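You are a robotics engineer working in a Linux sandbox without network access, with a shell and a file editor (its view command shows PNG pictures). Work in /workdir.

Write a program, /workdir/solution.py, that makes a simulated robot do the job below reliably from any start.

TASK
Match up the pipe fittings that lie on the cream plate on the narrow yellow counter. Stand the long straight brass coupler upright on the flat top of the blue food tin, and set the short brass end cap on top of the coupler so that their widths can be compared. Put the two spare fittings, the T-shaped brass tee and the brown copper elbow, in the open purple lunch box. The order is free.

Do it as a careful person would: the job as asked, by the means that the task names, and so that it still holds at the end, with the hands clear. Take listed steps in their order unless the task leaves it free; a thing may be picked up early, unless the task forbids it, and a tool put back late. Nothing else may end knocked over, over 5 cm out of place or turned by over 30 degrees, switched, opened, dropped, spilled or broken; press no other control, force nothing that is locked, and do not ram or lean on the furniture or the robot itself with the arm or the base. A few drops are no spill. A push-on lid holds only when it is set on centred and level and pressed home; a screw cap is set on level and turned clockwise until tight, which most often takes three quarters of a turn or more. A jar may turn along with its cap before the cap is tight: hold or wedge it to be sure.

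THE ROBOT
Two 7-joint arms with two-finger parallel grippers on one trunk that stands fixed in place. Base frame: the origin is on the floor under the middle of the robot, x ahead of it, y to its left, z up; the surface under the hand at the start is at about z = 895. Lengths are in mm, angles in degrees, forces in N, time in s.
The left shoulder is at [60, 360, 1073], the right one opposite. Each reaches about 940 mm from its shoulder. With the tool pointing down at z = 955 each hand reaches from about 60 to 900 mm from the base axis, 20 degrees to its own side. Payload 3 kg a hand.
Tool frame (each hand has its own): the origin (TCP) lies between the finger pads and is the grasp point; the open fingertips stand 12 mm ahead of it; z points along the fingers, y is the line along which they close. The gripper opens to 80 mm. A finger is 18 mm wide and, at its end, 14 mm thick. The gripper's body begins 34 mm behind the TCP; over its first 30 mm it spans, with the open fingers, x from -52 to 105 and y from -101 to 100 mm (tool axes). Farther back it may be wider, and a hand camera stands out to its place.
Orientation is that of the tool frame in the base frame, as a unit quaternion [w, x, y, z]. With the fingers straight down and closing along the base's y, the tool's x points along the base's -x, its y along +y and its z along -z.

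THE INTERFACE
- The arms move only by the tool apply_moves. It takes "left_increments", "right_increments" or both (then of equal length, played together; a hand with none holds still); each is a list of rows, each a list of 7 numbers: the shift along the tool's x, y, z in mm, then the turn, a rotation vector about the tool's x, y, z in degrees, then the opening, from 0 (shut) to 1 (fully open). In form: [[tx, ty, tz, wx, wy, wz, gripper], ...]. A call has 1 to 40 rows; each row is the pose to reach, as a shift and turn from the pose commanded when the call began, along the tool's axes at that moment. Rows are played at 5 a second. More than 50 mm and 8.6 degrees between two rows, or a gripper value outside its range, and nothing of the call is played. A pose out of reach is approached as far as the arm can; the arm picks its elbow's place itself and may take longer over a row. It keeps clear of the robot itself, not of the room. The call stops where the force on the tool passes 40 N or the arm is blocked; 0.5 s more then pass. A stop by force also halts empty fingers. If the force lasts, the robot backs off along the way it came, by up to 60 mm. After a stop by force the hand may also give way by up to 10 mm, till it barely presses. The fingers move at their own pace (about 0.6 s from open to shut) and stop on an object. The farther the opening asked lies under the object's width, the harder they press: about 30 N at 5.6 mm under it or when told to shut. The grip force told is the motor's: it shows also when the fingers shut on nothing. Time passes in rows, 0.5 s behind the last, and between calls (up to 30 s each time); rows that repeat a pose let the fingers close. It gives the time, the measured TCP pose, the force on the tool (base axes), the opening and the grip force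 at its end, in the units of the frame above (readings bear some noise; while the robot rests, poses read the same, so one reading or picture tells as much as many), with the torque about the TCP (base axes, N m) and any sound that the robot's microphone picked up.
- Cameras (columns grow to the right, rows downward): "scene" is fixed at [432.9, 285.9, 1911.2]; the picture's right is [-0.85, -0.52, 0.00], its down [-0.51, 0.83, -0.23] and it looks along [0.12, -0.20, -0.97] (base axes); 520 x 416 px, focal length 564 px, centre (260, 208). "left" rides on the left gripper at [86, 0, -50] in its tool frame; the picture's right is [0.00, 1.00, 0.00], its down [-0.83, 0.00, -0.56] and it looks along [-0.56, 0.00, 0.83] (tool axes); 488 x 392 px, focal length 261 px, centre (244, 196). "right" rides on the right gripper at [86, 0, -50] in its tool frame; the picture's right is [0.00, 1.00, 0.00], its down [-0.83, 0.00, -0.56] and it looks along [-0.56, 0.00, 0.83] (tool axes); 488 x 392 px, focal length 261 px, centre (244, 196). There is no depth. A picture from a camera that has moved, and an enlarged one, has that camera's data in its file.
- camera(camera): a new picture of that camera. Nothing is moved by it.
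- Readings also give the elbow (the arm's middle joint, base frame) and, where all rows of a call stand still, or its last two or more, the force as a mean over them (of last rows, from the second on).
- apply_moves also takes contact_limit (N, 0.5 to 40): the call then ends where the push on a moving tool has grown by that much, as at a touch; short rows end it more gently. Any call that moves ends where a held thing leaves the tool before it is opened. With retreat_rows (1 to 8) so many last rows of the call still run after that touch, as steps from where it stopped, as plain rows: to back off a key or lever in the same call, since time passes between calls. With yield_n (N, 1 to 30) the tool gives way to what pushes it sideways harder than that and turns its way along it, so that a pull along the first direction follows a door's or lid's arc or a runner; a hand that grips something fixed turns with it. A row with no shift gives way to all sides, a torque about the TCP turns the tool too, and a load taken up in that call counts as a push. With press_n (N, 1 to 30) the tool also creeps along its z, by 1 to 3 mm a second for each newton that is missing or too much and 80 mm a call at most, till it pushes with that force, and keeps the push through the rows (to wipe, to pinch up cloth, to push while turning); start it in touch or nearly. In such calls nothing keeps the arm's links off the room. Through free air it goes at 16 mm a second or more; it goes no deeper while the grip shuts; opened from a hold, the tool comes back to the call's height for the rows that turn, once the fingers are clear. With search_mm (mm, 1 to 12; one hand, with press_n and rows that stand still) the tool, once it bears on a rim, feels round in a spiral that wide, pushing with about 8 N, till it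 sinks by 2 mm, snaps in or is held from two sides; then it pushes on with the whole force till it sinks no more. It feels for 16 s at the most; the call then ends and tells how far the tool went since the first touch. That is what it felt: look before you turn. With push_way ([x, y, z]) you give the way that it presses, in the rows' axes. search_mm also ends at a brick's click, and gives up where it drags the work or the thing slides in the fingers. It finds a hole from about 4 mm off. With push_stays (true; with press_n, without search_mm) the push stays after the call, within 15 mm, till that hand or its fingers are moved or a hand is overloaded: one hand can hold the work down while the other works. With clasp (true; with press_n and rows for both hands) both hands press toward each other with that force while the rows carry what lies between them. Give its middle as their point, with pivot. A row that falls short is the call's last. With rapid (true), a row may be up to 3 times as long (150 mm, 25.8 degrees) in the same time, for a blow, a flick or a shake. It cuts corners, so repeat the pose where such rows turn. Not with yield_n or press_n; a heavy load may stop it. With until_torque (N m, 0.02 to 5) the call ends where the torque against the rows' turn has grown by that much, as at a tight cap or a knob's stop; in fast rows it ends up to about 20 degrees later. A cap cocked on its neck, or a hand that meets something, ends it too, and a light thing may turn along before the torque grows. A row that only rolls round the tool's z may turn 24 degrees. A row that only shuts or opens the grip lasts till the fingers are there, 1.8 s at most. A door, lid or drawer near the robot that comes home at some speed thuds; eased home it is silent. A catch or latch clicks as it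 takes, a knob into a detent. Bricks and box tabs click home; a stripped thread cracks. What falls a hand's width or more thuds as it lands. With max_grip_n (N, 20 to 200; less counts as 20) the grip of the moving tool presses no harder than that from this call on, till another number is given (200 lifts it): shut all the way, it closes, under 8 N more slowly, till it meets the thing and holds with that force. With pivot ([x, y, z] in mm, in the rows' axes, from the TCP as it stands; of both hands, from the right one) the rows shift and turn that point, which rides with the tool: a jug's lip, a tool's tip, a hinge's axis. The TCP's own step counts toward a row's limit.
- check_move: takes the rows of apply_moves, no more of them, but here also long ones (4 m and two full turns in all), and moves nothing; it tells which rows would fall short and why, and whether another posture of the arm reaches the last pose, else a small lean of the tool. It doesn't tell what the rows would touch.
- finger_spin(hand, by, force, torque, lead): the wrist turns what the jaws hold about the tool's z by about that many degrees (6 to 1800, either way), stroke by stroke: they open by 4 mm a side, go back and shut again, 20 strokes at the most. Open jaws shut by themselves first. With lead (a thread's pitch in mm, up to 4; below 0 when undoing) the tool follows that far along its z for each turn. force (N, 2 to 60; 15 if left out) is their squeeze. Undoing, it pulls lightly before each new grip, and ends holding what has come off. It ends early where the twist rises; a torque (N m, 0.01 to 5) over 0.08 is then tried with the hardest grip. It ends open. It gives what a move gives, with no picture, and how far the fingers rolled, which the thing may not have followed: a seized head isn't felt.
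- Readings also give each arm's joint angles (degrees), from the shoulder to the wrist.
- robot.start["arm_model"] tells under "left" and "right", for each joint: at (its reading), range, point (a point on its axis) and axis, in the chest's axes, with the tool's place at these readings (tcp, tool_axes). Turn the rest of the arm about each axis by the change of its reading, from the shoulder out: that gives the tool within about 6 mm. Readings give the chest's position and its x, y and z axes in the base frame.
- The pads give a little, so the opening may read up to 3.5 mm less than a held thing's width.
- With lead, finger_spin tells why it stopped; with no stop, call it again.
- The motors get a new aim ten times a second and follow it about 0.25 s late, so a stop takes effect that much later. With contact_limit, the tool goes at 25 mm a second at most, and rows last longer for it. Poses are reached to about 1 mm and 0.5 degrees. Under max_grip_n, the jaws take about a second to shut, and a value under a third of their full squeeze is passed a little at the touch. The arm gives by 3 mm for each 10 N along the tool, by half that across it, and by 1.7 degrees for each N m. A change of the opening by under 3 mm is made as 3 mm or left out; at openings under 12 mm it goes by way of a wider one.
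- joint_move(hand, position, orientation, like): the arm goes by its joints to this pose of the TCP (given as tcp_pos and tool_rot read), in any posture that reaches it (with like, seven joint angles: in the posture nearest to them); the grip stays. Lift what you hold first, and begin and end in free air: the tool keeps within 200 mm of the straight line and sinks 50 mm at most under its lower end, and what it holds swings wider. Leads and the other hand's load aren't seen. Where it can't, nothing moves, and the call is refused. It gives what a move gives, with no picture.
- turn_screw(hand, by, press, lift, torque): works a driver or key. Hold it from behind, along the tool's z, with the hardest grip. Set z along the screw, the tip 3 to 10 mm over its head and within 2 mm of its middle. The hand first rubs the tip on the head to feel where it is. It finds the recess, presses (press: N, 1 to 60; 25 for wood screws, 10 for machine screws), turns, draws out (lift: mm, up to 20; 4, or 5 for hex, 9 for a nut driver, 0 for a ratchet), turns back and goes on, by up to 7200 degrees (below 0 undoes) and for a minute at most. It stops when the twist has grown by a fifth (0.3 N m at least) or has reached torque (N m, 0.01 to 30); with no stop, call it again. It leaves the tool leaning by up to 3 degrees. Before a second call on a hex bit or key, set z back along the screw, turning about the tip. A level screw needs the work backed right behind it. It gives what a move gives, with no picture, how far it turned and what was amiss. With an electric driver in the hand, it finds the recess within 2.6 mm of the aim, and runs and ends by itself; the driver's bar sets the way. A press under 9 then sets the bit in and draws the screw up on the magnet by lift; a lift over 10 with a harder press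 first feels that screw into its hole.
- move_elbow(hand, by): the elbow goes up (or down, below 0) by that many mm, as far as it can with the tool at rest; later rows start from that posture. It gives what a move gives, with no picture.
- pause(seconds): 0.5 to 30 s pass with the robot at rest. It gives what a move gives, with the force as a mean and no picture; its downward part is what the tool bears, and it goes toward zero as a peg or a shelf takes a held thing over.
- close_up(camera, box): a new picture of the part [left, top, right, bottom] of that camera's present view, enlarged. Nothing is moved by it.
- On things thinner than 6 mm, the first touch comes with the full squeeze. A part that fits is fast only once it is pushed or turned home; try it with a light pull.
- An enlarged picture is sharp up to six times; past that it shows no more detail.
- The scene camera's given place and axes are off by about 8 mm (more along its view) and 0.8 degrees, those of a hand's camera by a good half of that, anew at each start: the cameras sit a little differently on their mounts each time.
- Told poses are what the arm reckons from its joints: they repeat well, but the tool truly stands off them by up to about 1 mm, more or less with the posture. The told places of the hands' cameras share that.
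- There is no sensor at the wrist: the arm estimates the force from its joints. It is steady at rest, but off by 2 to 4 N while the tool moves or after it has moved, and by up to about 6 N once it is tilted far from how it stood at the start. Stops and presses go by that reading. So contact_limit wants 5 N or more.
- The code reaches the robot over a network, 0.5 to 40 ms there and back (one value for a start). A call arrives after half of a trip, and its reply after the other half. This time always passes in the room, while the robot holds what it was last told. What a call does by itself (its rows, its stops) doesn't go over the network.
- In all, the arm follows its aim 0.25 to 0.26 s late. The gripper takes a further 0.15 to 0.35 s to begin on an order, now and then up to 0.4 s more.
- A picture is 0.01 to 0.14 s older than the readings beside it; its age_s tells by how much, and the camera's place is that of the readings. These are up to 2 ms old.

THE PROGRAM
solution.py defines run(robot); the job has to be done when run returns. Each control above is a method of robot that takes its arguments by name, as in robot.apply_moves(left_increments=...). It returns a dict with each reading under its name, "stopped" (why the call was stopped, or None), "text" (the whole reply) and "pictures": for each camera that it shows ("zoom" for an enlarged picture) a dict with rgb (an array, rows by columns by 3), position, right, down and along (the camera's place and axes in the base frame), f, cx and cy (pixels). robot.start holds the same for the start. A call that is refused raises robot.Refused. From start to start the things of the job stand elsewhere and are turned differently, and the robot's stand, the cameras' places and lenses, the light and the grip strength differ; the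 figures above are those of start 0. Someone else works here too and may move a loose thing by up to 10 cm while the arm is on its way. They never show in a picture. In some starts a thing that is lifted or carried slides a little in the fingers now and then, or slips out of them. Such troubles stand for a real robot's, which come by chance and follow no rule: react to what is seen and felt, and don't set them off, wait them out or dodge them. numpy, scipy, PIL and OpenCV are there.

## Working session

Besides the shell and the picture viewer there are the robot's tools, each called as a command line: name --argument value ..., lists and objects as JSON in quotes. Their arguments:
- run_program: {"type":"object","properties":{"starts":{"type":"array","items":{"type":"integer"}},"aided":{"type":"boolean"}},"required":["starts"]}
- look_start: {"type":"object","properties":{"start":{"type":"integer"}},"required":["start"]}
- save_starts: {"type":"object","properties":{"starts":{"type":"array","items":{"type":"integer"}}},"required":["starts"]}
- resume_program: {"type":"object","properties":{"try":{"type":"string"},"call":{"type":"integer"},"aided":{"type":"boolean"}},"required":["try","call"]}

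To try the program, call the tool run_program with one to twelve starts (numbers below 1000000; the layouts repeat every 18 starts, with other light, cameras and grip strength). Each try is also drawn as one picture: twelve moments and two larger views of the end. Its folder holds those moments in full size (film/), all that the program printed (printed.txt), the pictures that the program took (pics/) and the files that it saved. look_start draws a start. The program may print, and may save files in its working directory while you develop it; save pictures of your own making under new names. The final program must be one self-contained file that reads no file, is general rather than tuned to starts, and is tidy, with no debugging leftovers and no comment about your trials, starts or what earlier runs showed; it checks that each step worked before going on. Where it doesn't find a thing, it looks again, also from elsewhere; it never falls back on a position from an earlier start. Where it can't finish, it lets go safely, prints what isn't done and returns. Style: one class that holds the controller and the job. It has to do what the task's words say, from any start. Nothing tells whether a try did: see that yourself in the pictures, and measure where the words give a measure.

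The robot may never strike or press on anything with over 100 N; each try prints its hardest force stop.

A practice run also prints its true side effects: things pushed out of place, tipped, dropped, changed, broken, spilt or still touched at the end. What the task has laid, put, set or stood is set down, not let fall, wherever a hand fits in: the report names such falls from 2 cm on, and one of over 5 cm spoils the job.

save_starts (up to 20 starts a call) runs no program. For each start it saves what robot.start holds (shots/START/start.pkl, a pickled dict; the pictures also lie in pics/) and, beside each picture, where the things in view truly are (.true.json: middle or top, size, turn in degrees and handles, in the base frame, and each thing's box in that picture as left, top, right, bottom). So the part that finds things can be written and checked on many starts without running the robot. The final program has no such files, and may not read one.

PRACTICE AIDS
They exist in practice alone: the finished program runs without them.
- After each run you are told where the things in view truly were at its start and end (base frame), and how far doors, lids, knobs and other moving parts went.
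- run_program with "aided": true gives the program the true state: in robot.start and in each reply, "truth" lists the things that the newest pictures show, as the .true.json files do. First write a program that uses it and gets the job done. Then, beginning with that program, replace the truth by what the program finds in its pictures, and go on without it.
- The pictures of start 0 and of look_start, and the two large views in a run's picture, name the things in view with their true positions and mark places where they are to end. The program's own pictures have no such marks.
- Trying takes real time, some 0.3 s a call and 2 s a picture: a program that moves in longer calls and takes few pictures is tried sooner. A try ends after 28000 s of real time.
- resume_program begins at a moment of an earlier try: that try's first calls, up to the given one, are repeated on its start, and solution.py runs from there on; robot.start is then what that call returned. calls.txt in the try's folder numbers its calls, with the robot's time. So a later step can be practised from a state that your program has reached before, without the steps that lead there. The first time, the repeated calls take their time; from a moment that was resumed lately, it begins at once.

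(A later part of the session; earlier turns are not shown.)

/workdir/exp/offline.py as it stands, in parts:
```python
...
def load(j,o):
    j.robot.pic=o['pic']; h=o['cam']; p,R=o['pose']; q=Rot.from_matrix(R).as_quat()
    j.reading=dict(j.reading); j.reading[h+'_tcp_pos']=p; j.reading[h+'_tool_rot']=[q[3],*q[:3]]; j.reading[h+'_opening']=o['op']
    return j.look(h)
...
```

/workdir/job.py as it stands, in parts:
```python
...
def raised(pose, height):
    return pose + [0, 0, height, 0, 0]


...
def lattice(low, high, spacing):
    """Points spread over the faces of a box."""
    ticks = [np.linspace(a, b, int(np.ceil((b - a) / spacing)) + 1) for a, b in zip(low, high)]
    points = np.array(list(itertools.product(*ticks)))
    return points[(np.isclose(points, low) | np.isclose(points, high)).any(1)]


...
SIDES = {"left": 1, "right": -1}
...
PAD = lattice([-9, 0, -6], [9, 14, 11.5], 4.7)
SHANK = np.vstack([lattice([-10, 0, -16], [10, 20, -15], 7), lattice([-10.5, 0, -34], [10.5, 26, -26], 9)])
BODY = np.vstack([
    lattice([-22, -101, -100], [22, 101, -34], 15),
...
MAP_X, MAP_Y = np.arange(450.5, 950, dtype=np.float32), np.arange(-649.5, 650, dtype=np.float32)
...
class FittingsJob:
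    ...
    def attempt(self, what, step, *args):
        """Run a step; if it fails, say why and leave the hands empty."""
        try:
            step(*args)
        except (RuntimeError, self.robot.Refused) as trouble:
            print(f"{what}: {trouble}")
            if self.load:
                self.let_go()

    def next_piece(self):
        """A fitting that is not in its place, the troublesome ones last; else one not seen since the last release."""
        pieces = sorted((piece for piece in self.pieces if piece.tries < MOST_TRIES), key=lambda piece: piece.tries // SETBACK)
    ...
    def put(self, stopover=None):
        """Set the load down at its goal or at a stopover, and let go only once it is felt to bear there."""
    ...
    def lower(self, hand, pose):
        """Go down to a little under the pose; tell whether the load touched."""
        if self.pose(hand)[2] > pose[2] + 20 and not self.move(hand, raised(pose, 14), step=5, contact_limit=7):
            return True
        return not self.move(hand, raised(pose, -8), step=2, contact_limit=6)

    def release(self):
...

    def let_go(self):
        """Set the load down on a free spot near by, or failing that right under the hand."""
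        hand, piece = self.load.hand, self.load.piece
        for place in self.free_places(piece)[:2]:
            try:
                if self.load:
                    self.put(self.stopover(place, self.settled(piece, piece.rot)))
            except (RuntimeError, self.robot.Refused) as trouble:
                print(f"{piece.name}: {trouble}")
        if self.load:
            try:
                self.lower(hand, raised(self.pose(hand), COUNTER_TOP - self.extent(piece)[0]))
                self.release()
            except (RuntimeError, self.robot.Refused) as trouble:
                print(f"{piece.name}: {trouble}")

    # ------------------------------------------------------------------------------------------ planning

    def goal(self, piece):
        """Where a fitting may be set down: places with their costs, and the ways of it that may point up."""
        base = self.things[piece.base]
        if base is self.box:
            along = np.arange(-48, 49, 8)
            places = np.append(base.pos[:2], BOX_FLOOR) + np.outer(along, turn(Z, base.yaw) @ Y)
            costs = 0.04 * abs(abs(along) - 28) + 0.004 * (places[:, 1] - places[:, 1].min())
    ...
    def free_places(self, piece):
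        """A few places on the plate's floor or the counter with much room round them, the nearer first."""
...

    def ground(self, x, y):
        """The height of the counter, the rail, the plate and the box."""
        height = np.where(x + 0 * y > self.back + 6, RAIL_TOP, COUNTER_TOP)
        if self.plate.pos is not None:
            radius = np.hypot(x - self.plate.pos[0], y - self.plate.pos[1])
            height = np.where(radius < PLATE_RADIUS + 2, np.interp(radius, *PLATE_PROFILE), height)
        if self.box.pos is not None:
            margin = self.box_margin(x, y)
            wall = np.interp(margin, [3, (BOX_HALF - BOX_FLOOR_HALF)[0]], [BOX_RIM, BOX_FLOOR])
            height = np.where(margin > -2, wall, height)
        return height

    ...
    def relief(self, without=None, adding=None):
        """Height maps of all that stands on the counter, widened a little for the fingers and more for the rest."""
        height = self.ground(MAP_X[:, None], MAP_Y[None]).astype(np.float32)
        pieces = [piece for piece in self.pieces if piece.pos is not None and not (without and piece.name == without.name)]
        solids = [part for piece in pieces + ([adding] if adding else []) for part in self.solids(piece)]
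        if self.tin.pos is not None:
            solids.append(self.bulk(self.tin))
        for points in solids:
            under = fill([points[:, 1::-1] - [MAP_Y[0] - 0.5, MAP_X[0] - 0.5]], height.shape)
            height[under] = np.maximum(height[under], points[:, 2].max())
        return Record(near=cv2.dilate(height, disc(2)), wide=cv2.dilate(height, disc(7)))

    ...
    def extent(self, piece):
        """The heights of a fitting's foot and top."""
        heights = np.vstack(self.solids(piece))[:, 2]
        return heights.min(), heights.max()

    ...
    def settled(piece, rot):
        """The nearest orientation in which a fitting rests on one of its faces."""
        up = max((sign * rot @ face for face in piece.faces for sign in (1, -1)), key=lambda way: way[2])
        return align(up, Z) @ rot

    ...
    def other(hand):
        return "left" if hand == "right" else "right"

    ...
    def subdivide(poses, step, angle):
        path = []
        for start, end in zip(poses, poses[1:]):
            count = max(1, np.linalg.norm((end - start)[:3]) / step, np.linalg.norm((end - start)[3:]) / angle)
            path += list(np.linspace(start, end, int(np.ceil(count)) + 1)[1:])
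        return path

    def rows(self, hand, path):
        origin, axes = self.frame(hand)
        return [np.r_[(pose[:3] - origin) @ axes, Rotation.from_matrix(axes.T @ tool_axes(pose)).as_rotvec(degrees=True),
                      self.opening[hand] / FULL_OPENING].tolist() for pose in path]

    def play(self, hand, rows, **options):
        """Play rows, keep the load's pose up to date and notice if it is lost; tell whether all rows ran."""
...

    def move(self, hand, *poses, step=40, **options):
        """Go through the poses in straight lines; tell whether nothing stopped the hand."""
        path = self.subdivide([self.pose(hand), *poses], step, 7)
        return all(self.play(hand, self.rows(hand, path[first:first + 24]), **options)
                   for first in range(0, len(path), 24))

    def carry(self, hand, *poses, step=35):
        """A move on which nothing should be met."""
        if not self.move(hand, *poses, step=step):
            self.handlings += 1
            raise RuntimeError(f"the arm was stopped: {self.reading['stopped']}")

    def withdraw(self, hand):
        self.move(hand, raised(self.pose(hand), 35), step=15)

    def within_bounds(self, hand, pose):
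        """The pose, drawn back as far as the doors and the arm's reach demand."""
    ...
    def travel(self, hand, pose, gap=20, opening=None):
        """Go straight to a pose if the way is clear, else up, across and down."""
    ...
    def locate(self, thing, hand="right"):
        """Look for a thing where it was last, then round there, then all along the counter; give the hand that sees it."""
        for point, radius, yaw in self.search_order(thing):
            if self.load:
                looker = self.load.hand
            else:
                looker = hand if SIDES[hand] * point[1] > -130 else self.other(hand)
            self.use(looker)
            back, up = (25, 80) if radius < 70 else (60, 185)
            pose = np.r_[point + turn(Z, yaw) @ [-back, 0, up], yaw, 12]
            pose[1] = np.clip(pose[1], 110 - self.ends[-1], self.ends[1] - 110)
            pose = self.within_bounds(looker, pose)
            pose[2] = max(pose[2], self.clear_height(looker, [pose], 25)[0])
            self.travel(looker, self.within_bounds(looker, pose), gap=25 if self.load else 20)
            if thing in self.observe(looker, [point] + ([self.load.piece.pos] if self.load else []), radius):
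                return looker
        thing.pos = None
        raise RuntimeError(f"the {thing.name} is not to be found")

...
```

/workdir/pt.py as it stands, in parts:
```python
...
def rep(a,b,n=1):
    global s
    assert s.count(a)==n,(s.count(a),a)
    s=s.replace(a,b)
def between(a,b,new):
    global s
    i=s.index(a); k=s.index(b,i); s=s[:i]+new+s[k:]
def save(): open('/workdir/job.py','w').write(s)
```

View /workdir/runs/011_start2/film.png

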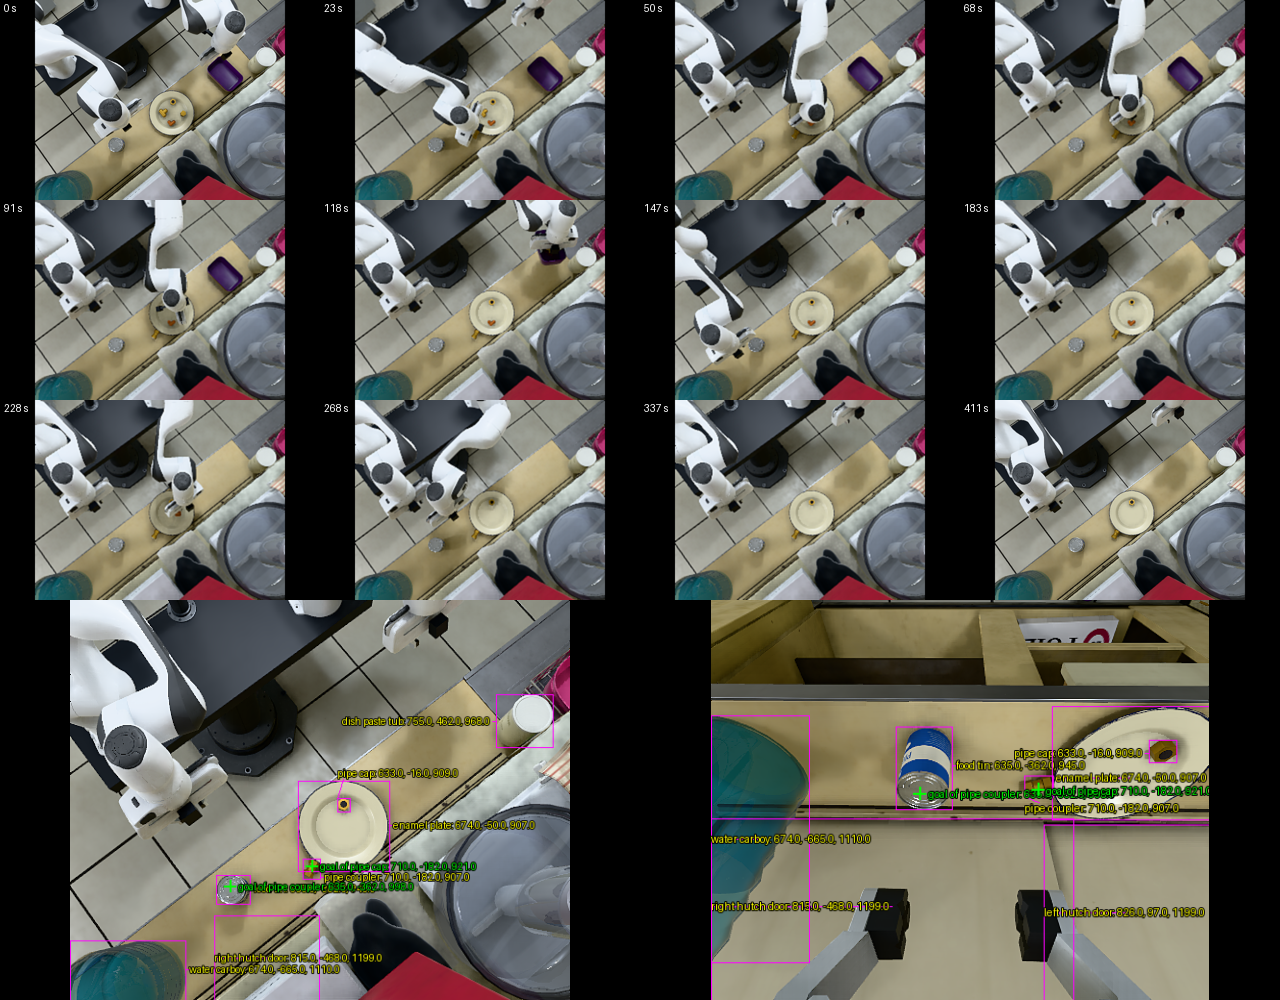

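```bash
cd /workdir; sed -n '/WAY tee left None/,/STEP elbow/p' runs/011_start2/log.txt | cut -c1-300 | head -70; cat runs/011_start2/printed.txt | head -30
```

```text
WAY tee left None 0.1s
77 65.2 l 5 [656.3 -64.  951.8  -0.3   0.2] op 51.7 0.0 F [-2.5, -0.7, 0.2]   
78   SEE elbow[710.5 -79.1 908.8]t0e[-0.5  0.9 -0.2] tee[657.6 -65.3 911. ]t0e[ 1.6  0.7 -0. ] | tee0.08 elb0.01
79 66.0 l 1 [657.5 -65.1 945.9   0.1   0.2] op 51.7 0.0 F [-0.3, 1.0, -0.1]   
80 67.7 l 6 [657.3 -66.2 916.1   0.1  -0.2] op 51.7 0.1 F [0.2, 0.0, 1.0] 8  
81   SEE elbow[711.9 -79.8 908.8]t0e[ 0.9  0.2 -0.2] tee[656.8 -65.4 910.8]t1e[ 0.8  0.6 -0.2] | tee0.05 elb0.01
82 69.4 l 1 [657.3 -66.4 916.5   0.1  -0.2] op 40.7 28.9 F [0.0, 0.4, 1.4]   
83 70.4 l 2 [657.3 -66.4 935.9   0.1  -0.3] op 40.7 29.3 F [-1.3, 1.0, -0.6]   
84   SEE LOAD tee[656.4 -66.3 930.1]t3e[ 0.4  0.7 -0.9]T1 [0.8 0.1 5.8] | tee0.05 tee0.05 elbinf
85 71.4 l 1 [657.5 -66.2 955.6   0.1  -0.2] op 40.7 29.3 F [0.4, -0.4, -1.1]   
86 72.7 l 4 [664.8  26.3 990.5   0.   11.9] op 40.7 29.1 F [0.9, -1.2, -2.1]   
FAIL-TEST drop tee [664.8  26.3 990.5   0.   11.9]
87 74.2 l 3 [664.9  26.1 990.6   0.   11.9] op 52.7 0.1 F [1.0, -1.4, -1.0]   
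88 76.6 l 5 [664.9  26.1 990.6   0.   11.9] op 0.0 23.1 F [1.0, -1.4, -1.0]   
89 77.9 l 1 [664.9  26.1 990.6   0.   11.9] op 39.9 0.0 F [0.9, -1.5, -1.0]   
FAIL tee it slipped out of the fingers
STEP tee
91 80.9 l 2 [ 665.2   27.  1032.     0.1   12. ] op 39.9 0.1 F [-0.4, -0.7, -1.2]   
92 82.4 l 5 [ 615.9  -51.4 1089.8    0.1   11.8] op 39.9 0.1 F [-1.2, -0.5, -1.2]   
94   SEE plate[674.3 -49.5 900. ]e[0.3 0.5] elbow[711.5 -79.4 909. ]t0e[ 0.5  0.6 -0. ] cap[633.2 -16.2 908. ]t1e[ 0.2 -0.2 -1. ] tee[678.2   9.1 914. ]t18e[ 2.2  2.1 -2. ]T16 | couinf cap0.10 tee1.36 tee1.31 elb0.03 cou0.69 cou0.90 cou0.95 tee0.31 tee0.12
WAY tee left None 0.1s
99 85.7 l 10 [674.3  -0.5 959.   65.7  11.8] op 58.0 0.1 F [0.4, 0.0, 0.6]   
100   SEE tee[676.8   9.1 915.7]t15e[ 0.8  2.1 -0.3]T16 | tee0.23 tee0.06
101 86.5 l 1 [672.1  -0.5 954.1  65.1  12.3] op 58.0 0.1 F [-0.1, 0.0, 1.4]   
102 88.4 l 7 [672.    0.1 923.3  65.2  11.7] op 58.0 0.2 F [-0.4, 0.4, -0.6] 8  
103   SEE tee[676.6   9.2 915.7]t15e[ 0.6  2.2 -0.3]T16 | tee0.21 tee0.13
104 90.1 l 1 [672.    0.2 923.3  65.4  11.7] op 47.7 28.9 F [-0.5, 0.4, -0.5]   
105 91.0 l 2 [672.4   0.1 943.6  65.3  11.6] op 47.7 28.6 F [-1.1, 0.0, -1.9]   
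106   SEE LOAD tee[676.7   9.7 935.4]t15e[ 0.7  1.7 -0.6]T16 [-8.7  0.1 10.1] | tee0.13 tee0.13
107 92.1 l 2 [672.2   0.  989.1  65.3  11.6] op 47.7 29.3 F [0.4, -0.2, -2.4]   
108 96.4 l 19 [663.8 288.9 995.5   0.5  12.2] op 47.7 29.2 F [-0.7, -0.3, -1.3]   
110   SEE box[690.9 287.5 899. ]e[1.9 0.5] LOAD tee[674.5 289.  987.9]t15e[ 1.5  0.  -0.1]T16 [-8.8  0.   9.6] | tee0.18 tee0.19
112 97.8 l 3 [ 650.4  284.7 1000.    -0.6   -2.6] op 47.7 29.0 F [1.3, 0.1, -0.2]   
114   SEE box[691.  288.4 899. ]e[2.  1.4] LOAD tee[658.5 284.6 989.6]t0e[ 1.5  0.6 -1.4]T2 [-8.5 -0.1 10. ] | tee0.15 tee0.16
116 99.0 l 2 [ 706.8  291.3 1000.1   -0.1   -2.6] op 47.7 29.7 F [0.7, 0.9, 0.0]   
118   SEE box[693.8 287.3 899. ]e[4.8 0.3] LOAD tee[714.8 290.7 990.5]t1e[ 0.8 -0.3 -0.5]T2 [-8.5 -0.6  9.2] | tee0.22 tee0.23
120 100.0 l 1 [701.5 289.4 999.7   0.2  -2.1] op 47.7 29.9 F [0.3, -0.3, -0.9]   
122   SEE box[691.3 287.9 899. ]e[2.3 0.9] LOAD tee[709.5 289.3 989.8]t0e[ 1.5  0.3 -1.2]T2 [-8.3 -0.1  9.6] | tee0.20 tee0.22
124 100.9 l 1 [698.7 288.7 999.    0.2  -1.9] op 47.7 29.0 F [-0.6, 0.2, 0.4]   
125 104.2 l 14 [699.9 289.4 934.5  -0.2  -2.3] op 47.7 29.3 F [-1.3, 0.4, -0.4] 7  
126 107.0 l 12 [700.1 289.7 919.9   0.2  -2.1] op 47.7 28.9 F [-0.2, 0.1, 0.6] 6 stopped in row 11 (left hand): the force on the tool changed by as much as was asked; the commanded pose now l 
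127 108.2 l 1 [700.1 289.7 920.    0.2  -2.1] op 57.3 0.1 F [-0.4, -0.5, -0.2]   
128 109.3 l 3 [699.4 290.  953.7   0.2  -1.9] op 57.3 0.0 F [0.8, -0.5, -3.1]   
129 110.5 l 3 [683.4 289.7 990.7  -0.2  12.2] op 57.3 0.1 F [-0.7, -0.1, -3.3]   
131   SEE | teeinf
132 112.1 l 4 [ 613.4  289.6 1089.2   -0.2   11.7] op 57.3 0.0 F [0.4, 2.0, -1.7]   
134   SEE | teeinf
135 114.2 l 7 [ 623.2  255.3 1090.7   35.1   12.1] op 57.3 0.1 F [-1.0, 0.6, -2.0]   
137   SEE | teeinf
138 118.0 l 14 [ 624.6  323.9 1089.6  -34.9   12.1] op 57.3 0.0 F [-0.3, -2.3, -2.5]   
140   SEE | teeinf
141 121.1 l 12 [ 612.   -49.7 1090.4    0.1   12.1] op 57.3 0.0 F [-1.1, 0.9, -1.5]   
143   SEE | couinf capinf elbinf
144 124.1 l 11 [ 632.2  288.2 1090.3   -0.1   12.1] op 57.3 0.1 F [0.0, -0.3, -2.6]   
146   SEE | teeinf
147 126.0 l 6 [ 480.2  309.6 1199.4   -0.1   15.1] op 57.3 0.1 F [-1.1, -0.5, -1.9]   
148 127.6 r 5 [ 577.8 -361.3 1089.9    0.2   12.2] op 39.9 0.2 F [0.1, 0.8, -0.8]   
150   SEE tin[ 636.4 -362.2  995. ]e[ 1.4 -0.2] |
151 129.3 r 5 [ 480.4 -309.7 1199.4   -0.3   14.9] op 39.9 0.2 F [-0.6, 0.1, -1.3]   
152 131.1 l 6 [ 612.9  300.6 1090.8    0.    12.2] op 58.8 0.1 F [-0.2, -0.3, -0.7]   
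154   SEE | teeinf
155 132.5 l 4 [ 613.5  179.6 1089.8    0.1   12.1] op 58.8 0.1 F [-0.5, 0.8, -1.7]   
157   SEE | teeinf
158 134.2 l 5 [ 612.7  324.3 1089.9   -0.    12.1] op 58.8 0.0 F [-0.2, -1.2, 1.7]   
160   SEE | teeinf
161 136.7 l 9 [ 613.    59.7 1089.6    0.    12.1] op 58.8 0.0 F [-0.3, -0.3, -0.5]   
163   SEE plate[674.9 -48.9 900. ]e[0.9 1.1] elbow[712.1 -79.2 908.9]t0e[ 1.1  0.8 -0.1] cap[633.3 -15.7 908.4]t0e[ 0.3  0.3 -0.6] | cap0.08 elb0.03
164 138.3 l 4 [ 612.5  -60.1 1089.8    0.1   11.7] op 58.8 0.0 F [-0.8, 0.6, -0.3]   
166   SEE plate[672.9 -51.1 900. ]e[-1.1 -1.1] elbow[710.1 -79.8 909. ]t0e[-0.9  0.2  0. ] cap[632.2 -16.8 908. ]t0e[-0.8 -0.8 -1. ] | cou0.58 cap0.11 elb0.04 cou1.10 cou0.61 tee0.95 tee1.46 tee0.97
167 141.7 l 13 [ 481.5  310.7 1199.8   -0.5   15.1] op 58.8 0.1 F [-0.7, -1.9, -0.6]   
coupler: it slipped out of the fingers
coupler: it lies where the hands cannot take it
tee: it slipped out of the fingers
tee: the tee is not to be found
tee: the tee is not to be found
elbow: it slipped out of the fingers
elbow: the box is not to be found
elbow: no way to set it down
elbow: no way to set it down
elbow: row 1 steps farther than a row can; nothing moved
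elbow: row 1 steps farther than a row can; nothing moved
elbow: no way to set it down
elbow: no way to set it down
coupler: it lies where the hands cannot take it
elbow: the box is not to be found
coupler: it lies where the hands cannot take it
tee: the box is not to be found
elbow: the box is not to be found
Not done: the coupler is not on the tin.
Not done: the cap is not on the coupler.
Not done: the tee is not in the box.
Not done: the elbow is not in the box.
calls 443 time 410.8
```

```bash
cd /workdir; ls runs/011_start2/pics | sed -n 1,200p | tr '\n' ' ' | cut -c1-2500; cat mz.py
```

```text
000_left.json 000_left.png 000_right.json 000_right.png 000_scene.json 000_scene.png 003_left.json 003_left.png 005_left.json 005_left.png 006_left.json 006_left.png 009_right.json 009_right.png 011_right.json 011_right.png 012_right.json 012_right.png 014_right.json 014_right.png 015_zoom.json 015_zoom.png 016_right.json 016_right.png 023_zoom.json 023_zoom.png 027_zoom.json 027_zoom.png 030_zoom.json 030_zoom.png 041_right.json 041_right.png 042_zoom.json 042_zoom.png 044_right.json 044_right.png 045_zoom.json 045_zoom.png 048_right.json 048_right.png 049_zoom.json 049_zoom.png 051_right.json 051_right.png 052_zoom.json 052_zoom.png 063_zoom.json 063_zoom.png 066_zoom.json 066_zoom.png 073_zoom.json 073_zoom.png 081_left.json 081_left.png 082_zoom.json 082_zoom.png 088_zoom.json 088_zoom.png 092_zoom.json 092_zoom.png 095_zoom.json 095_zoom.png 106_left.json 106_left.png 107_zoom.json 107_zoom.png 114_zoom.json 114_zoom.png 117_zoom.json 117_zoom.png 121_zoom.json 121_zoom.png 125_left.json 125_left.png 126_zoom.json 126_zoom.png 129_left.json 129_left.png 130_zoom.json 130_zoom.png 133_left.json 133_left.png 134_zoom.json 134_zoom.png 137_left.json 137_left.png 138_zoom.json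 138_zoom.png 148_left.json 148_left.png 149_zoom.json 149_zoom.png 151_left.json 151_left.png 152_zoom.json 152_zoom.png 154_left.json 154_left.png 155_zoom.json 155_zoom.png 158_left.json 158_left.png 159_zoom.json 159_zoom.png 161_left.json 161_left.png 162_zoom.json 162_zoom.png 164_left.json 164_left.png 165_zoom.json 165_zoom.png 169_right.json 169_right.png 170_zoom.json 170_zoom.png 174_left.json 174_left.png 175_zoom.json 175_zoom.png 177_left.json 177_left.png 178_zoom.json 178_zoom.png 180_left.json 180_left.png 181_zoom.json 181_zoom.png 183_left.json 183_left.png 184_zoom.json 184_zoom.png 187_left.json 187_left.png 188_zoom.json 188_zoom.png 191_right.json 191_right.png 192_zoom.json 192_zoom.png 194_right.json 194_right.png 195_zoom.json 195_zoom.png 198_right.json 198_right.png 199_zoom.json 199_zoom.png 202_left.json 202_left.png 203_zoom.json 203_zoom.png 206_left.json 206_left.png 207_zoom.json 207_zoom.png 210_right.json 210_right.png 211_zoom.json 211_zoom.png 215_left.json 215_left.png 216_zoom.json 216_zoom.png 218_left.json 218_left.png 219_zoom.json 219_zoom.png 222_right.json 222_right.png 223_zoom.json 223_zoom.png 227_left.json 227_left.png 228_zoom.json 228_zoom.png 231_right.json 231_right.png 232_zoom.json 232_zoom.png 236_left.json 236_left.png 237_zoo
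import sys,cv2,numpy as np,glob
out=sys.argv[1]; cols=int(sys.argv[2]); fs=sys.argv[3:]
ims=[]
for f in fs:
    im=cv2.imread(f); im=cv2.resize(im,(488,392)) if im.shape[:2]!=(392,488) else im
    cv2.putText(im,f.split('/')[-1][:-4],(5,20),0,0.6,(0,255,255),2); ims.append(im)
while len(ims)%cols: ims.append(ims[0]*0)
cv2.imwrite(out,np.vstack([np.hstack(ims[k:k+cols]) for k in range(0,len(ims),cols)]))
```

```bash
cd /workdir; P=runs/011_start2/pics; python3 mz.py pics/z.png 3 $P/125_left.png $P/137_left.png $P/138_zoom.png $P/148_left.png $P/149_zoom.png $P/151_left.png; sed -n 130,152p runs/011_start2/calls.txt | cut -c1-250
```

```text
130 110.5 s camera
131 110.7 s close_up
132 112.1 s apply_moves
133 112.1 s camera
134 112.2 s close_up
135 114.2 s apply_moves
136 114.3 s camera
137 114.4 s close_up
138 118.0 s apply_moves
139 118.0 s camera
140 118.1 s close_up
141 121.1 s apply_moves
142 121.1 s camera
143 121.3 s close_up
144 124.1 s apply_moves
145 124.1 s camera
146 124.2 s close_up
147 126.0 s apply_moves
148 127.6 s apply_moves
149 127.6 s camera
150 127.7 s close_up
151 129.3 s apply_moves
152 131.1 s apply_moves
```

View /workdir/pics/z.png

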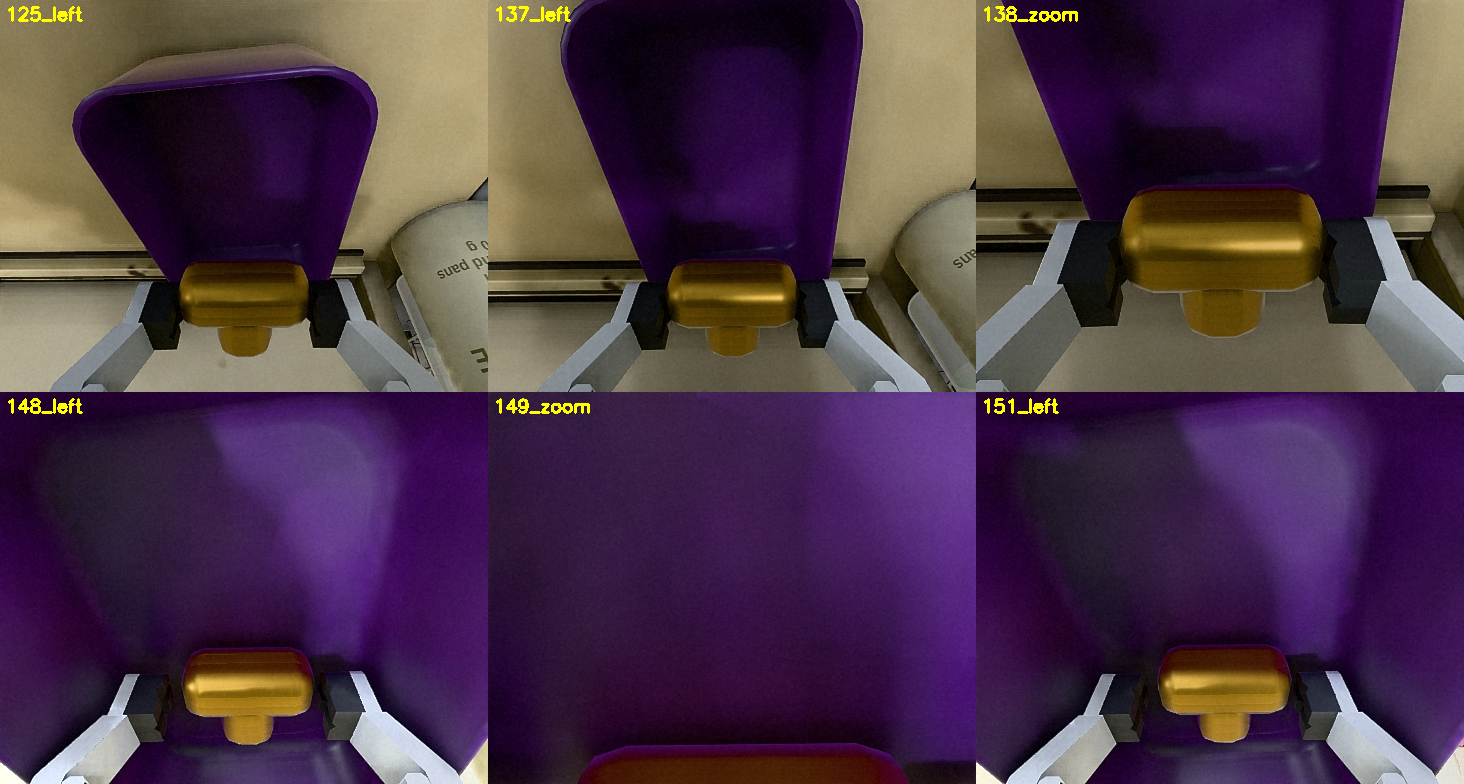

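```bash
cd /workdir; sed -n '/FAIL coupler it slipped/,/FAIL elbow the elbow is not/p' runs/011_start6/log.txt | grep -v '^[0-9]* [0-9.]* [lr] ' | cut -c1-280 | head -70
```

```text
FAIL coupler it slipped out of the fingers
STEP coupler
41   SEE plate[624.7  50.2 900. ]e[0.7 0.2] cap[585.6  89.8 907.9]t1e[ 0.6 -0.2 -1.1] tee[598.4  21.9 910. ]t0e[ 0.4 -0.1 -1. ] elbow[661.   19.8 909.1]t0e[0.  0.8 0.1] | cou0.68 cou0.56 cap0.03 tee0.03 elb0.18 cou0.77 cou0.41 cou0.44 cou0.27
44   SEE elbow[661.6  20.  908.7]t0e[ 0.6  1.  -0.3] | elb0.27 cou0.86 cou0.83
47   SEE plate[624.5  49.7 900. ]e[ 0.5 -0.3] tee[598.8  22.1 910.1]t0e[ 0.8  0.1 -0.9] cap[585.3  90.2 908.5]t0e[ 0.3  0.2 -0.5] elbow[661.6  19.9 908.9]t0e[ 0.6  0.9 -0.1] coupler[678.4  17.8 937.2]t114e[ 5.4 -0.2 -1.8] | cou0.83 cou0.58 cap0.04 tee0.04 elb0.22 cou0.85 cou0.36 
WAY coupler right None 0.4s
53   SEE elbow[661.6  19.9 908.9]t0e[ 0.6  0.9 -0.1] | cou0.72 cou0.74 elb0.05 cou0.54 cou0.48 cou0.66 cou0.45 cap0.83 cap0.46 cap0.50
FAIL coupler it is no longer where it was
STEP coupler
56   SEE plate[624.5  50.  900. ]e[0.5 0. ] cap[585.5  89.9 908. ]t1e[ 0.5 -0.1 -1. ] elbow[661.1  19.9 908.9]t0e[ 0.1  0.9 -0.1] tee[598.1  21.9 910.3]t0e[ 0.1 -0.1 -0.7] | cou0.70 cou0.78 cap0.03 tee0.04 elb0.03 cou0.77 cou0.39 cou0.52 cou0.26
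59   SEE elbow[661.5  20.1 908.8]t0e[ 0.5  1.1 -0.2] | cou0.73 cou0.74 elb0.04
62   SEE plate[624.7  49.7 900. ]e[ 0.7 -0.3] elbow[661.3  19.5 908.8]t0e[ 0.3  0.5 -0.2] tee[598.5  21.7 910. ]t0e[ 0.5 -0.3 -1. ] cap[585.   89.7 908.5]t0e[ 0.  -0.3 -0.5] | cou0.75 cou0.64 cap0.04 tee0.04 elb0.00 cou0.87 cou0.37 cou0.67 cou0.25
65   SEE plate[625.3  50.  900. ]e[ 1.3 -0. ] box[627.3 386.8 899. ]e[-5.7  0.8] elbow[661.3  19.5 908.8]t0e[ 0.3  0.5 -0.2] cap[586.3  90.4 908.5]t1e[ 1.3  0.4 -0.5] tee[598.6  22.  911. ]t1e[ 0.6  0.  -0. ] | cou1.11 cou1.05 cap0.04 tee0.07 elb0.04 cou0.65 cou0.26
68   SEE plate[625.3  50.  900. ]e[ 1.3 -0. ] tin[ 694.3 -203.1  995. ]e[ 1.3 -0.1] elbow[660.1  19.5 909.2]t0e[-0.9  0.5  0.2] cap[584.4  90.  908.2]t0e[-0.6 -0.  -0.8] tee[597.   21.4 910.6]t1e[-1.  -0.6 -0.4] coupler[675.9  15.1 941.2]t26e[ 2.9 -2.9  2.2] | cou1.20 cou1.08 cap
WAY coupler right None 0.6s
74   SEE elbow[660.1  19.5 909.2]t0e[-0.9  0.5  0.2] | cou0.70 cou0.74 elb0.24
FAIL coupler it is no longer where it was
STEP coupler
77   SEE plate[624.4  49.8 900. ]e[ 0.4 -0.2] cap[585.4  89.5 908. ]t1e[ 0.4 -0.5 -1. ] tee[598.   21.6 910.3]t1e[-0.  -0.4 -0.7] elbow[661.   19.3 909. ]t0e[-0.   0.3 -0. ] coupler[676.2  16.9 937.1]t69e[ 3.2 -1.1 -1.9] | cou0.84 cou0.66 cap0.03 tee0.04 elb0.11 cou0.70 cou0.43 c
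WAY coupler right [639.5  71.5 900. ] 3.1s
83   SEE elbow[661.   19.3 909. ]t0e[-0.   0.3 -0. ] | cou0.78 cou0.73 elb0.02
FAIL coupler it is no longer where it was
STEP tee
WAY tee left [606.5  33.5 900. ] 0.7s
93   SEE tee[597.9  21.8 910.7]t0e[-0.1 -0.2 -0.3] | tee0.06
96   SEE tee[598.7  21.4 910.2]t0e[ 0.7 -0.6 -0.8] | tee0.08
102   SEE elbow[660.9  19.5 909. ]t0e[-0.1  0.5 -0. ] LOAD tee[606.4  33.5 916.4]t2e[ 1.4 -0.5 -1.6]T1 [-2.3  0.2 11.3] | tee0.12 tee0.14 elb0.03
106   SEE LOAD tee[607.9  32.9 915.9]t2e[ 0.9 -0.1 -2.1]T1 [-2.3  0.1 11.1] | tee0.13 tee0.14
114   SEE plate[622.   50.3 900. ]e[-2.   0.3] elbow[660.9  19.5 909. ]t0e[-0.1  0.5 -0. ] cap[583.   89.8 907.9]t1e[-2.   0.8 -1.1] tee[603.5  34.1 909.9]t0e[-1.5  1.1 -1.1] coupler[680.8  16.8 931.8]t0e[ 6.8 -0.2 -7.2] | cou0.72 cou0.68 cap0.09 tee0.11 elb0.02 cou0.24 cou0.35 c
STEP tee
WAY tee left None 0.1s
120   SEE elbow[660.9  19.5 909. ]t0e[-0.1  0.5 -0. ] tee[605.8  33.5 910. ]t1e[ 0.8  0.5 -1. ] | tee0.09 elb0.01
123   SEE tee[605.4  33.1 910.8]t1e[ 0.4  0.1 -0.2] elbow[663.2  18.9 909. ]t0e[ 2.2 -0.1 -0. ] | tee0.06 elb0.12
126   SEE coupler[683.1  16.2 931.8]t0e[ 9.1 -0.8 -7.2] LOAD tee[605.1  33.4 930.5]t1e[ 0.1 -0.6 -0.5] [0.9 0.1 5.1] | tee0.05 tee0.06 cou0.55 cou0.44 elbinf
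FAIL-TEST drop tee [614.2 193.3 988.2  -1.2  12.1]
FAIL tee it slipped out of the fingers
STEP tee
136   SEE box[627.3 386.8 899. ]e[-5.7  0.8] |
139   SEE plate[624.3  49.7 900. ]e[ 0.3 -0.3] box[627.3 386.8 899. ]e[-5.7  0.8] tee[615.8 194.  905.3]t0e[-1.2  1.  -0.7] cap[584.1  89.8 907.8]t1e[-0.9  0.8 -1.2] | cap0.10 tee0.05
WAY tee left None 0.1s
146   SEE tee[617.6 192.3 905.5]t0e[ 0.6 -0.7 -0.5] | tee0.50 cou0.87 cap0.81 cap0.71 tee0.49 tee0.88 elbinf elbinf elbinf elbinf
149   SEE | tee0.94 cou1.13 cap0.66 tee1.04 elbinf elbinf elbinf
FAIL tee the fingers did not come round it
STEP tee
153   SEE tee[616.7 193.4 904.9]t2e[-0.3  0.4 -1.1] | tee0.08
WAY tee left None 0.1s
159   SEE | tee0.51 cou0.87 cap0.81 cap0.72 cap0.90 cap0.86 tee0.51 tee0.89 elbinf elbinf
FAIL tee it is no longer where it was
STEP elbow
162   SEE plate[622.3  50.2 900. ]e[-1.7  0.2] elbow[659.4  20.2 908.7]t0e[-1.6  1.2 -0.3] cap[583.6  89.6 907.8]t1e[-1.4  0.6 -1.2] coupler[670.2  18.3 941. ]t3e[-3.8  1.3  2. ] | cou0.45 cou0.10 cap0.10 elb0.04
WAY elbow left [611.5  33.5 900. ] 4.2s
168   SEE elbow[660.5  19.7 908.5]t0e[-0.5  0.7 -0.5] | elb0.02
171   SEE elbow[660.5  19.7 908.5]t0e[-0.5  0.7 -0.5] | elb0.11
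177   SEE LOAD elbow[612.3  32.9 913.5]t9e[ 0.3 -0.1 -2.5] [-16.2   9.9  17.6] | elb0.34 elb0.35
FAIL elbow no way to set it down
STEP elbow
183   SEE plate[622.1  50.2 900. ]e[-1.9  0.2] cap[583.5  89.5 907.8]t1e[-1.5  0.5 -1.2] elbow[609.1  33.2 909.1]t1e[-1.9  1.2  0.1] | cou1.37 cou1.79 cap0.10 elb0.25 cou0.73 cou0.66 tee0.80
WAY elbow left None 0.5s
190   SEE | elbinf
FAIL elbow it is no longer where it was
STEP elbow
193   SEE plate[621.8  50.8 900. ]e[-2.2  0.8] cap[583.8  91.2 907.9]t0e[-1.2  0.2 -1.1] | couinf couinf cap0.08 elbinf couinf teeinf
196   SEE plate[621.8  50.8 900. ]e[-2.2  0.8] | elbinf
199   SEE plate[621.1  51.  900. ]e[-2.9  1. ] cap[583.   91.6 908. ]t1e[-2.   0.6 -1. ] | couinf couinf cap0.12 elbinf couinf teeinf
202   SEE plate[621.9  49.1 900. ]e[-2.1 -0.9] box[627.3 386.8 899. ]e[-5.7  0.8] cap[583.1  89.7 908.1]t0e[-1.9 -1.3 -0.9] | couinf couinf cap0.20 cap0.22 tee0.57 elbinf cou0.60 tee0.95 tee0.89 cou0.91
205   SEE plate[621.9  49.1 900. ]e[-2.1 -0.9] tin[ 694.3 -203.1  995. ]e[ 1.3 -0.1] cap[584.2  93.  908.2]t1e[-0.8  2.  -0.8] | couinf couinf cap0.09 elbinf couinf
208   SEE plate[621.5  51.1 900. ]e[-2.5  1.1] cap[583.5  91.4 907.9]t0e[-1.5  0.4 -1.1] | couinf couinf cap0.09 elbinf couinf teeinf
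211   SEE box[630.6 386.6 899. ]e[-2.4  0.6] |
215   SEE tin[ 693.6 -202.7  995. ]e[0.6 0.3] |
220   SEE plate[621.8  50.6 900. ]e[-2.2  0.6] tee[614.7 192.9 905.8]t2e[-2.3 -0.1 -0.2] cap[583.7  91.1 908. ]t0e[-1.3  0.1 -1. ] | couinf couinf cap0.10 tee0.08 elbinf couinf
```

```bash
cd /workdir; cat exp/runpics.py exp/cnt.py | head -60; sed -n '/def trace/,/def fit/p' job.py
```

```text
from offline import *
import json,glob,os
from PIL import Image
def pic(path):
    d=json.load(open(path[:-4]+'.json')); d['rgb']=np.array(Image.open(path).convert('RGB')); return d
if __name__=='__main__':
    print(json.load(open('/workdir/runs/007_start3/pics/007_left.json')))
    print([os.path.basename(f) for f in sorted(glob.glob('/workdir/runs/007_start3/pics/*_left.png'))])
    out=pickle.load(open('/workdir/runs/006_start6/out.pkl','rb'))
    print([(o['tag'],o['cam'],o['op'],o['pose'][0].round()) for o in out[:8]])
from runpics import *
def view_of(p):
    return J.Record(origin=np.array(p['position']),axes=np.c_[p['right'],p['down'],p['along']],focal=p['f'],centre=np.array([p['cx'],p['cy']]),rgb=cv2.GaussianBlur(p['rgb'].astype(np.float32),(0,0),0.8))
rows=[]
for f,px,py in (('007_start3/pics/008_left',724,-50),('007_start3/pics/011_right',724,-50),('007_start0/pics/008_left',674,50),('007_start0/pics/011_right',674,50),('007_start0/pics/013_right',674,50),('007_start3/pics/013_right',724,-50)):
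    v=view_of(pic(f'/workdir/runs/{f}.png'))
    xs,ys=np.arange(px-140.,px+190),np.arange(py-650.,py+650)
    g=np.stack(np.broadcast_arrays(xs[:,None],ys,895.),-1)
    im=J.sample(v,v.rgb,g).astype(np.uint8)[...,::-1].copy()
    for x in (106,137,-117): cv2.line(im,(0,x+140),(30,x+140),(0,0,255))
    rows.append(im)
cv2.imwrite('../pics/z.png',cv2.resize(np.vstack(rows),None,fx=.75,fy=.75,interpolation=cv2.INTER_AREA))
    def trace(self, view, guess, others, reach):
        """Search that far across a guess's silhouette for steps from metal to background.

        Gives the steps' pixels and the number of places searched, and notes in the guess what share of its edge shows.
        """
        guess.drawn = self.silhouette(view, self.solids(guess))
        guess.hidden = self.hidden_parts(view, guess, others)
        rim = np.vstack([np.zeros((0, 2), int), *blobs(guess.drawn, 50)])[::3]
        plain = rim[~guess.hidden[rim[:, 1], rim[:, 0]]]
        guess.plain = len(plain) / max(len(rim), 1)
        if len(plain) == 0:
            return plain, 0
        soft = cv2.GaussianBlur(guess.drawn.astype(np.float32), (0, 0), 2)
        inward = np.dstack([cv2.Sobel(soft, -1, 1, 0), cv2.Sobel(soft, -1, 0, 1)])[plain[:, 1], plain[:, 0]]
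        inward /= np.linalg.norm(inward, axis=1, keepdims=True) + 1e-9
        span = max(3, reach / self.pixel_size(view, guess.pos))
        offsets = np.arange(-span - 2, span + 2, 0.5)
        probes = (plain[:, None] - offsets[:, None] * inward[:, None]).astype(np.float32)
        warmth = cv2.remap(view.warmth, probes[..., 0], probes[..., 1], cv2.INTER_LINEAR, borderMode=cv2.BORDER_REPLICATE)
        steps = warmth[:, :-6] - warmth[:, 6:]
        peaks = (steps[:, 1:-1] >= np.maximum(steps[:, :-2], steps[:, 2:])) & (steps[:, 1:-1] > 0.08)
        merit = peaks * np.sqrt(abs(steps[:, 1:-1])) * np.exp(-(offsets[4:-4] / span) ** 2)
        edges = probes[np.arange(len(plain)), merit.argmax(1) + 4] - EDGE_BLUR * inward + 0.5
        return edges[peaks.any(1)], len(plain)

    def fit(self, view, piece, pos, rot, others, axes, spread, floor=-np.inf):
```

```bash
cd /workdir; cat > callpic.py <<'E'
import sys,glob,os
def pics(d):
    calls=[l.split() for l in open(d+'/calls.txt') if l[0].isdigit()]
    ns=[int(c[0]) for c in calls if c[3] in('camera','close_up')]
    fs=[f for f in sorted(glob.glob(d+'/pics/*.png'),key=lambda f:int(os.path.basename(f).split('_')[0])) if not os.path.basename(f).startswith('000')]
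    return ns,fs
if __name__=='__main__':
    ns,fs=pics('runs/'+sys.argv[1])
    assert len(ns)==len(fs),(len(ns),len(fs))
    m=dict(zip(ns,fs)); print(*[m[int(n)] for n in sys.argv[2:]])
E
python3 mz.py pics/z.png 3 $(python3 callpic.py 011_start6 139 146 149 153 159 193)
```

```text
(no output)
```

View /workdir/pics/z.png

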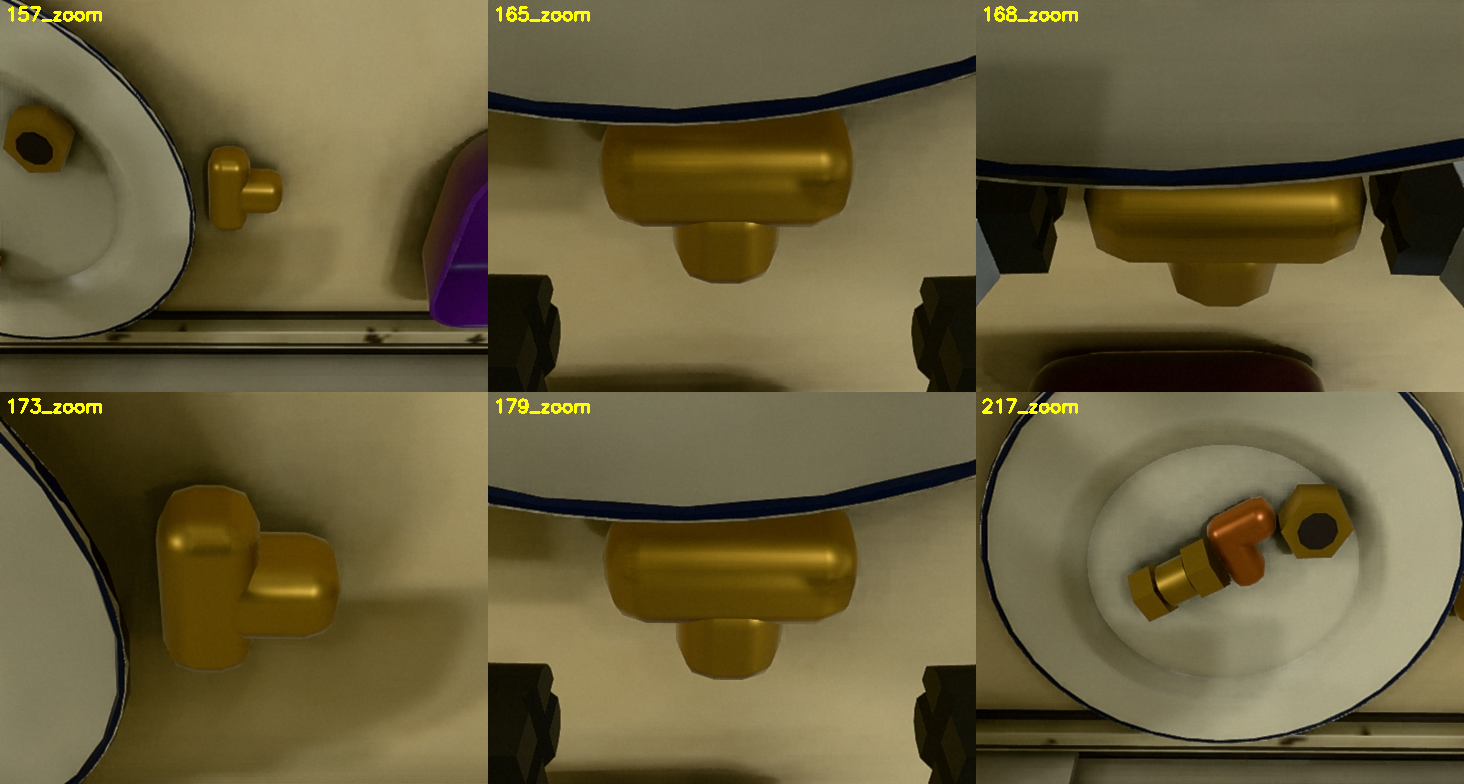

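```bash
cd /workdir; cp job.py exp/job_v2.py; cat pt.py; cat > p1.py <<'E'
from pt import *
rep('''SHANK = np.vstack([lattice([-10, 0, -16], [10, 20, -15], 7), lattice([-10.5, 0, -34], [10.5, 26, -26], 9)])
''','''SHANK = np.array([[x, y, z] for z, back in ((-11, 17), (-16, 20), (-21, 23), (-26, 26), (-34, 26))
                  for x in (-10, 0, 10) for y in np.linspace(0, back, 4)])
''')
rep('''    def ground(self, x, y):
        """The height of the counter, the rail, the plate and the box."""
''','''    def ground(self, x, y, spare=0):
        """The height of the counter, the rail, the plate and the box, whose wall is taken `spare` thicker inside."""
''')
rep("wall = np.interp(margin, [3,","wall = np.interp(margin - spare, [3,")
rep("self.ground(MAP_X[:, None], MAP_Y[None]).astype","self.ground(MAP_X[:, None], MAP_Y[None], spare=4).astype")
between('''    def let_go(self):''','''    # ------------------------------------------------------------------------------------------ planning''','''    def let_go(self):
        """Set the load down on a free spot near by: level if that can be done, else as it is held."""
        hand, piece = self.load.hand, self.load.piece
        places = np.array(self.free_places(piece))
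        try:
            self.put(Record(places=places, costs=np.arange(len(places)), rot=None, hover=6,
                            ups=[(self.settled(piece, piece.rot)[2], 0)]))
        except (RuntimeError, self.robot.Refused):
            if self.load:
                pose = self.pose(hand) + [*(places[0] - piece.pos)[:2], 0, places[0][2] - self.extent(piece)[0], 0, 0][0:0]
                self.travel(hand, raised(pose, 40))
                self.lower(hand, pose)
                self.release()

''')
rep('''pose = self.pose(hand) + [*(places[0] - piece.pos)[:2], 0, places[0][2] - self.extent(piece)[0], 0, 0][0:0]''',
'''pose = self.pose(hand) + [*(places[0] - [*piece.pos[:2], self.extent(piece)[0]]), 0, 0]''')
rep('''            print(f"{what}: {trouble}")
            if self.load:
                self.let_go()
''','''            print(f"{what}: {trouble}")
            if self.load and step != self.let_go:
                self.attempt(what, self.let_go)
''')
between('''    def move(self, hand, *poses''','''    def withdraw''','''    def move(self, hand, *poses, step=40, **options):
        """Go through the poses in straight lines; tell whether the hand got to the end."""
        path = self.subdivide([self.pose(hand), *poses], step, 7)
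        for first in range(0, len(path), 24):
            part = path[first:first + 24]
            if not self.play(hand, self.rows(hand, part), **options) or np.linalg.norm(self.pose(hand) - part[-1]) > 12:
                return False
        return True

    def carry(self, hand, *poses, step=35):
        """A move on which nothing should be met."""
        if not self.move(hand, *poses, step=step):
            self.handlings += 1
            raise RuntimeError(f"the arm did not get there: {self.reading['stopped'] or 'out of reach'}")

''')
rep('''            if self.load:
                looker = self.load.hand
            else:
                looker = hand if SIDES[hand] * point[1] > -130 else self.other(hand)
''','''            looker = hand if SIDES[hand] * point[1] > -130 else self.other(hand)
            if self.load and looker != self.load.hand:
                continue
''')
save()
E
python3 p1.py; grep -n "self.locate(" job.py; sed -n '/def let_go/,/planning/p' job.py
```

```text
s=open('/workdir/job.py').read()
def rep(a,b,n=1):
    global s
    assert s.count(a)==n,(s.count(a),a)
    s=s.replace(a,b)
def between(a,b,new):
    global s
    i=s.index(a); k=s.index(b,i); s=s[:i]+new+s[k:]
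def save(): open('/workdir/job.py','w').write(s)
283:        self.find_back(self.look(self.locate(self.plate)))
291:                self.locate(base)
294:                self.locate(piece, hand)
304:        self.locate(piece, hand)
362:            self.locate(base, hand)
386:                self.locate(base, hand)
    def let_go(self):
        """Set the load down on a free spot near by: level if that can be done, else as it is held."""
        hand, piece = self.load.hand, self.load.piece
        places = np.array(self.free_places(piece))
        try:
            self.put(Record(places=places, costs=np.arange(len(places)), rot=None, hover=6,
                            ups=[(self.settled(piece, piece.rot)[2], 0)]))
        except (RuntimeError, self.robot.Refused):
            if self.load:
                pose = self.pose(hand) + [*(places[0] - [*piece.pos[:2], self.extent(piece)[0]]), 0, 0]
                self.travel(hand, raised(pose, 40))
                self.lower(hand, pose)
                self.release()

    # ------------------------------------------------------------------------------------------ planning
```

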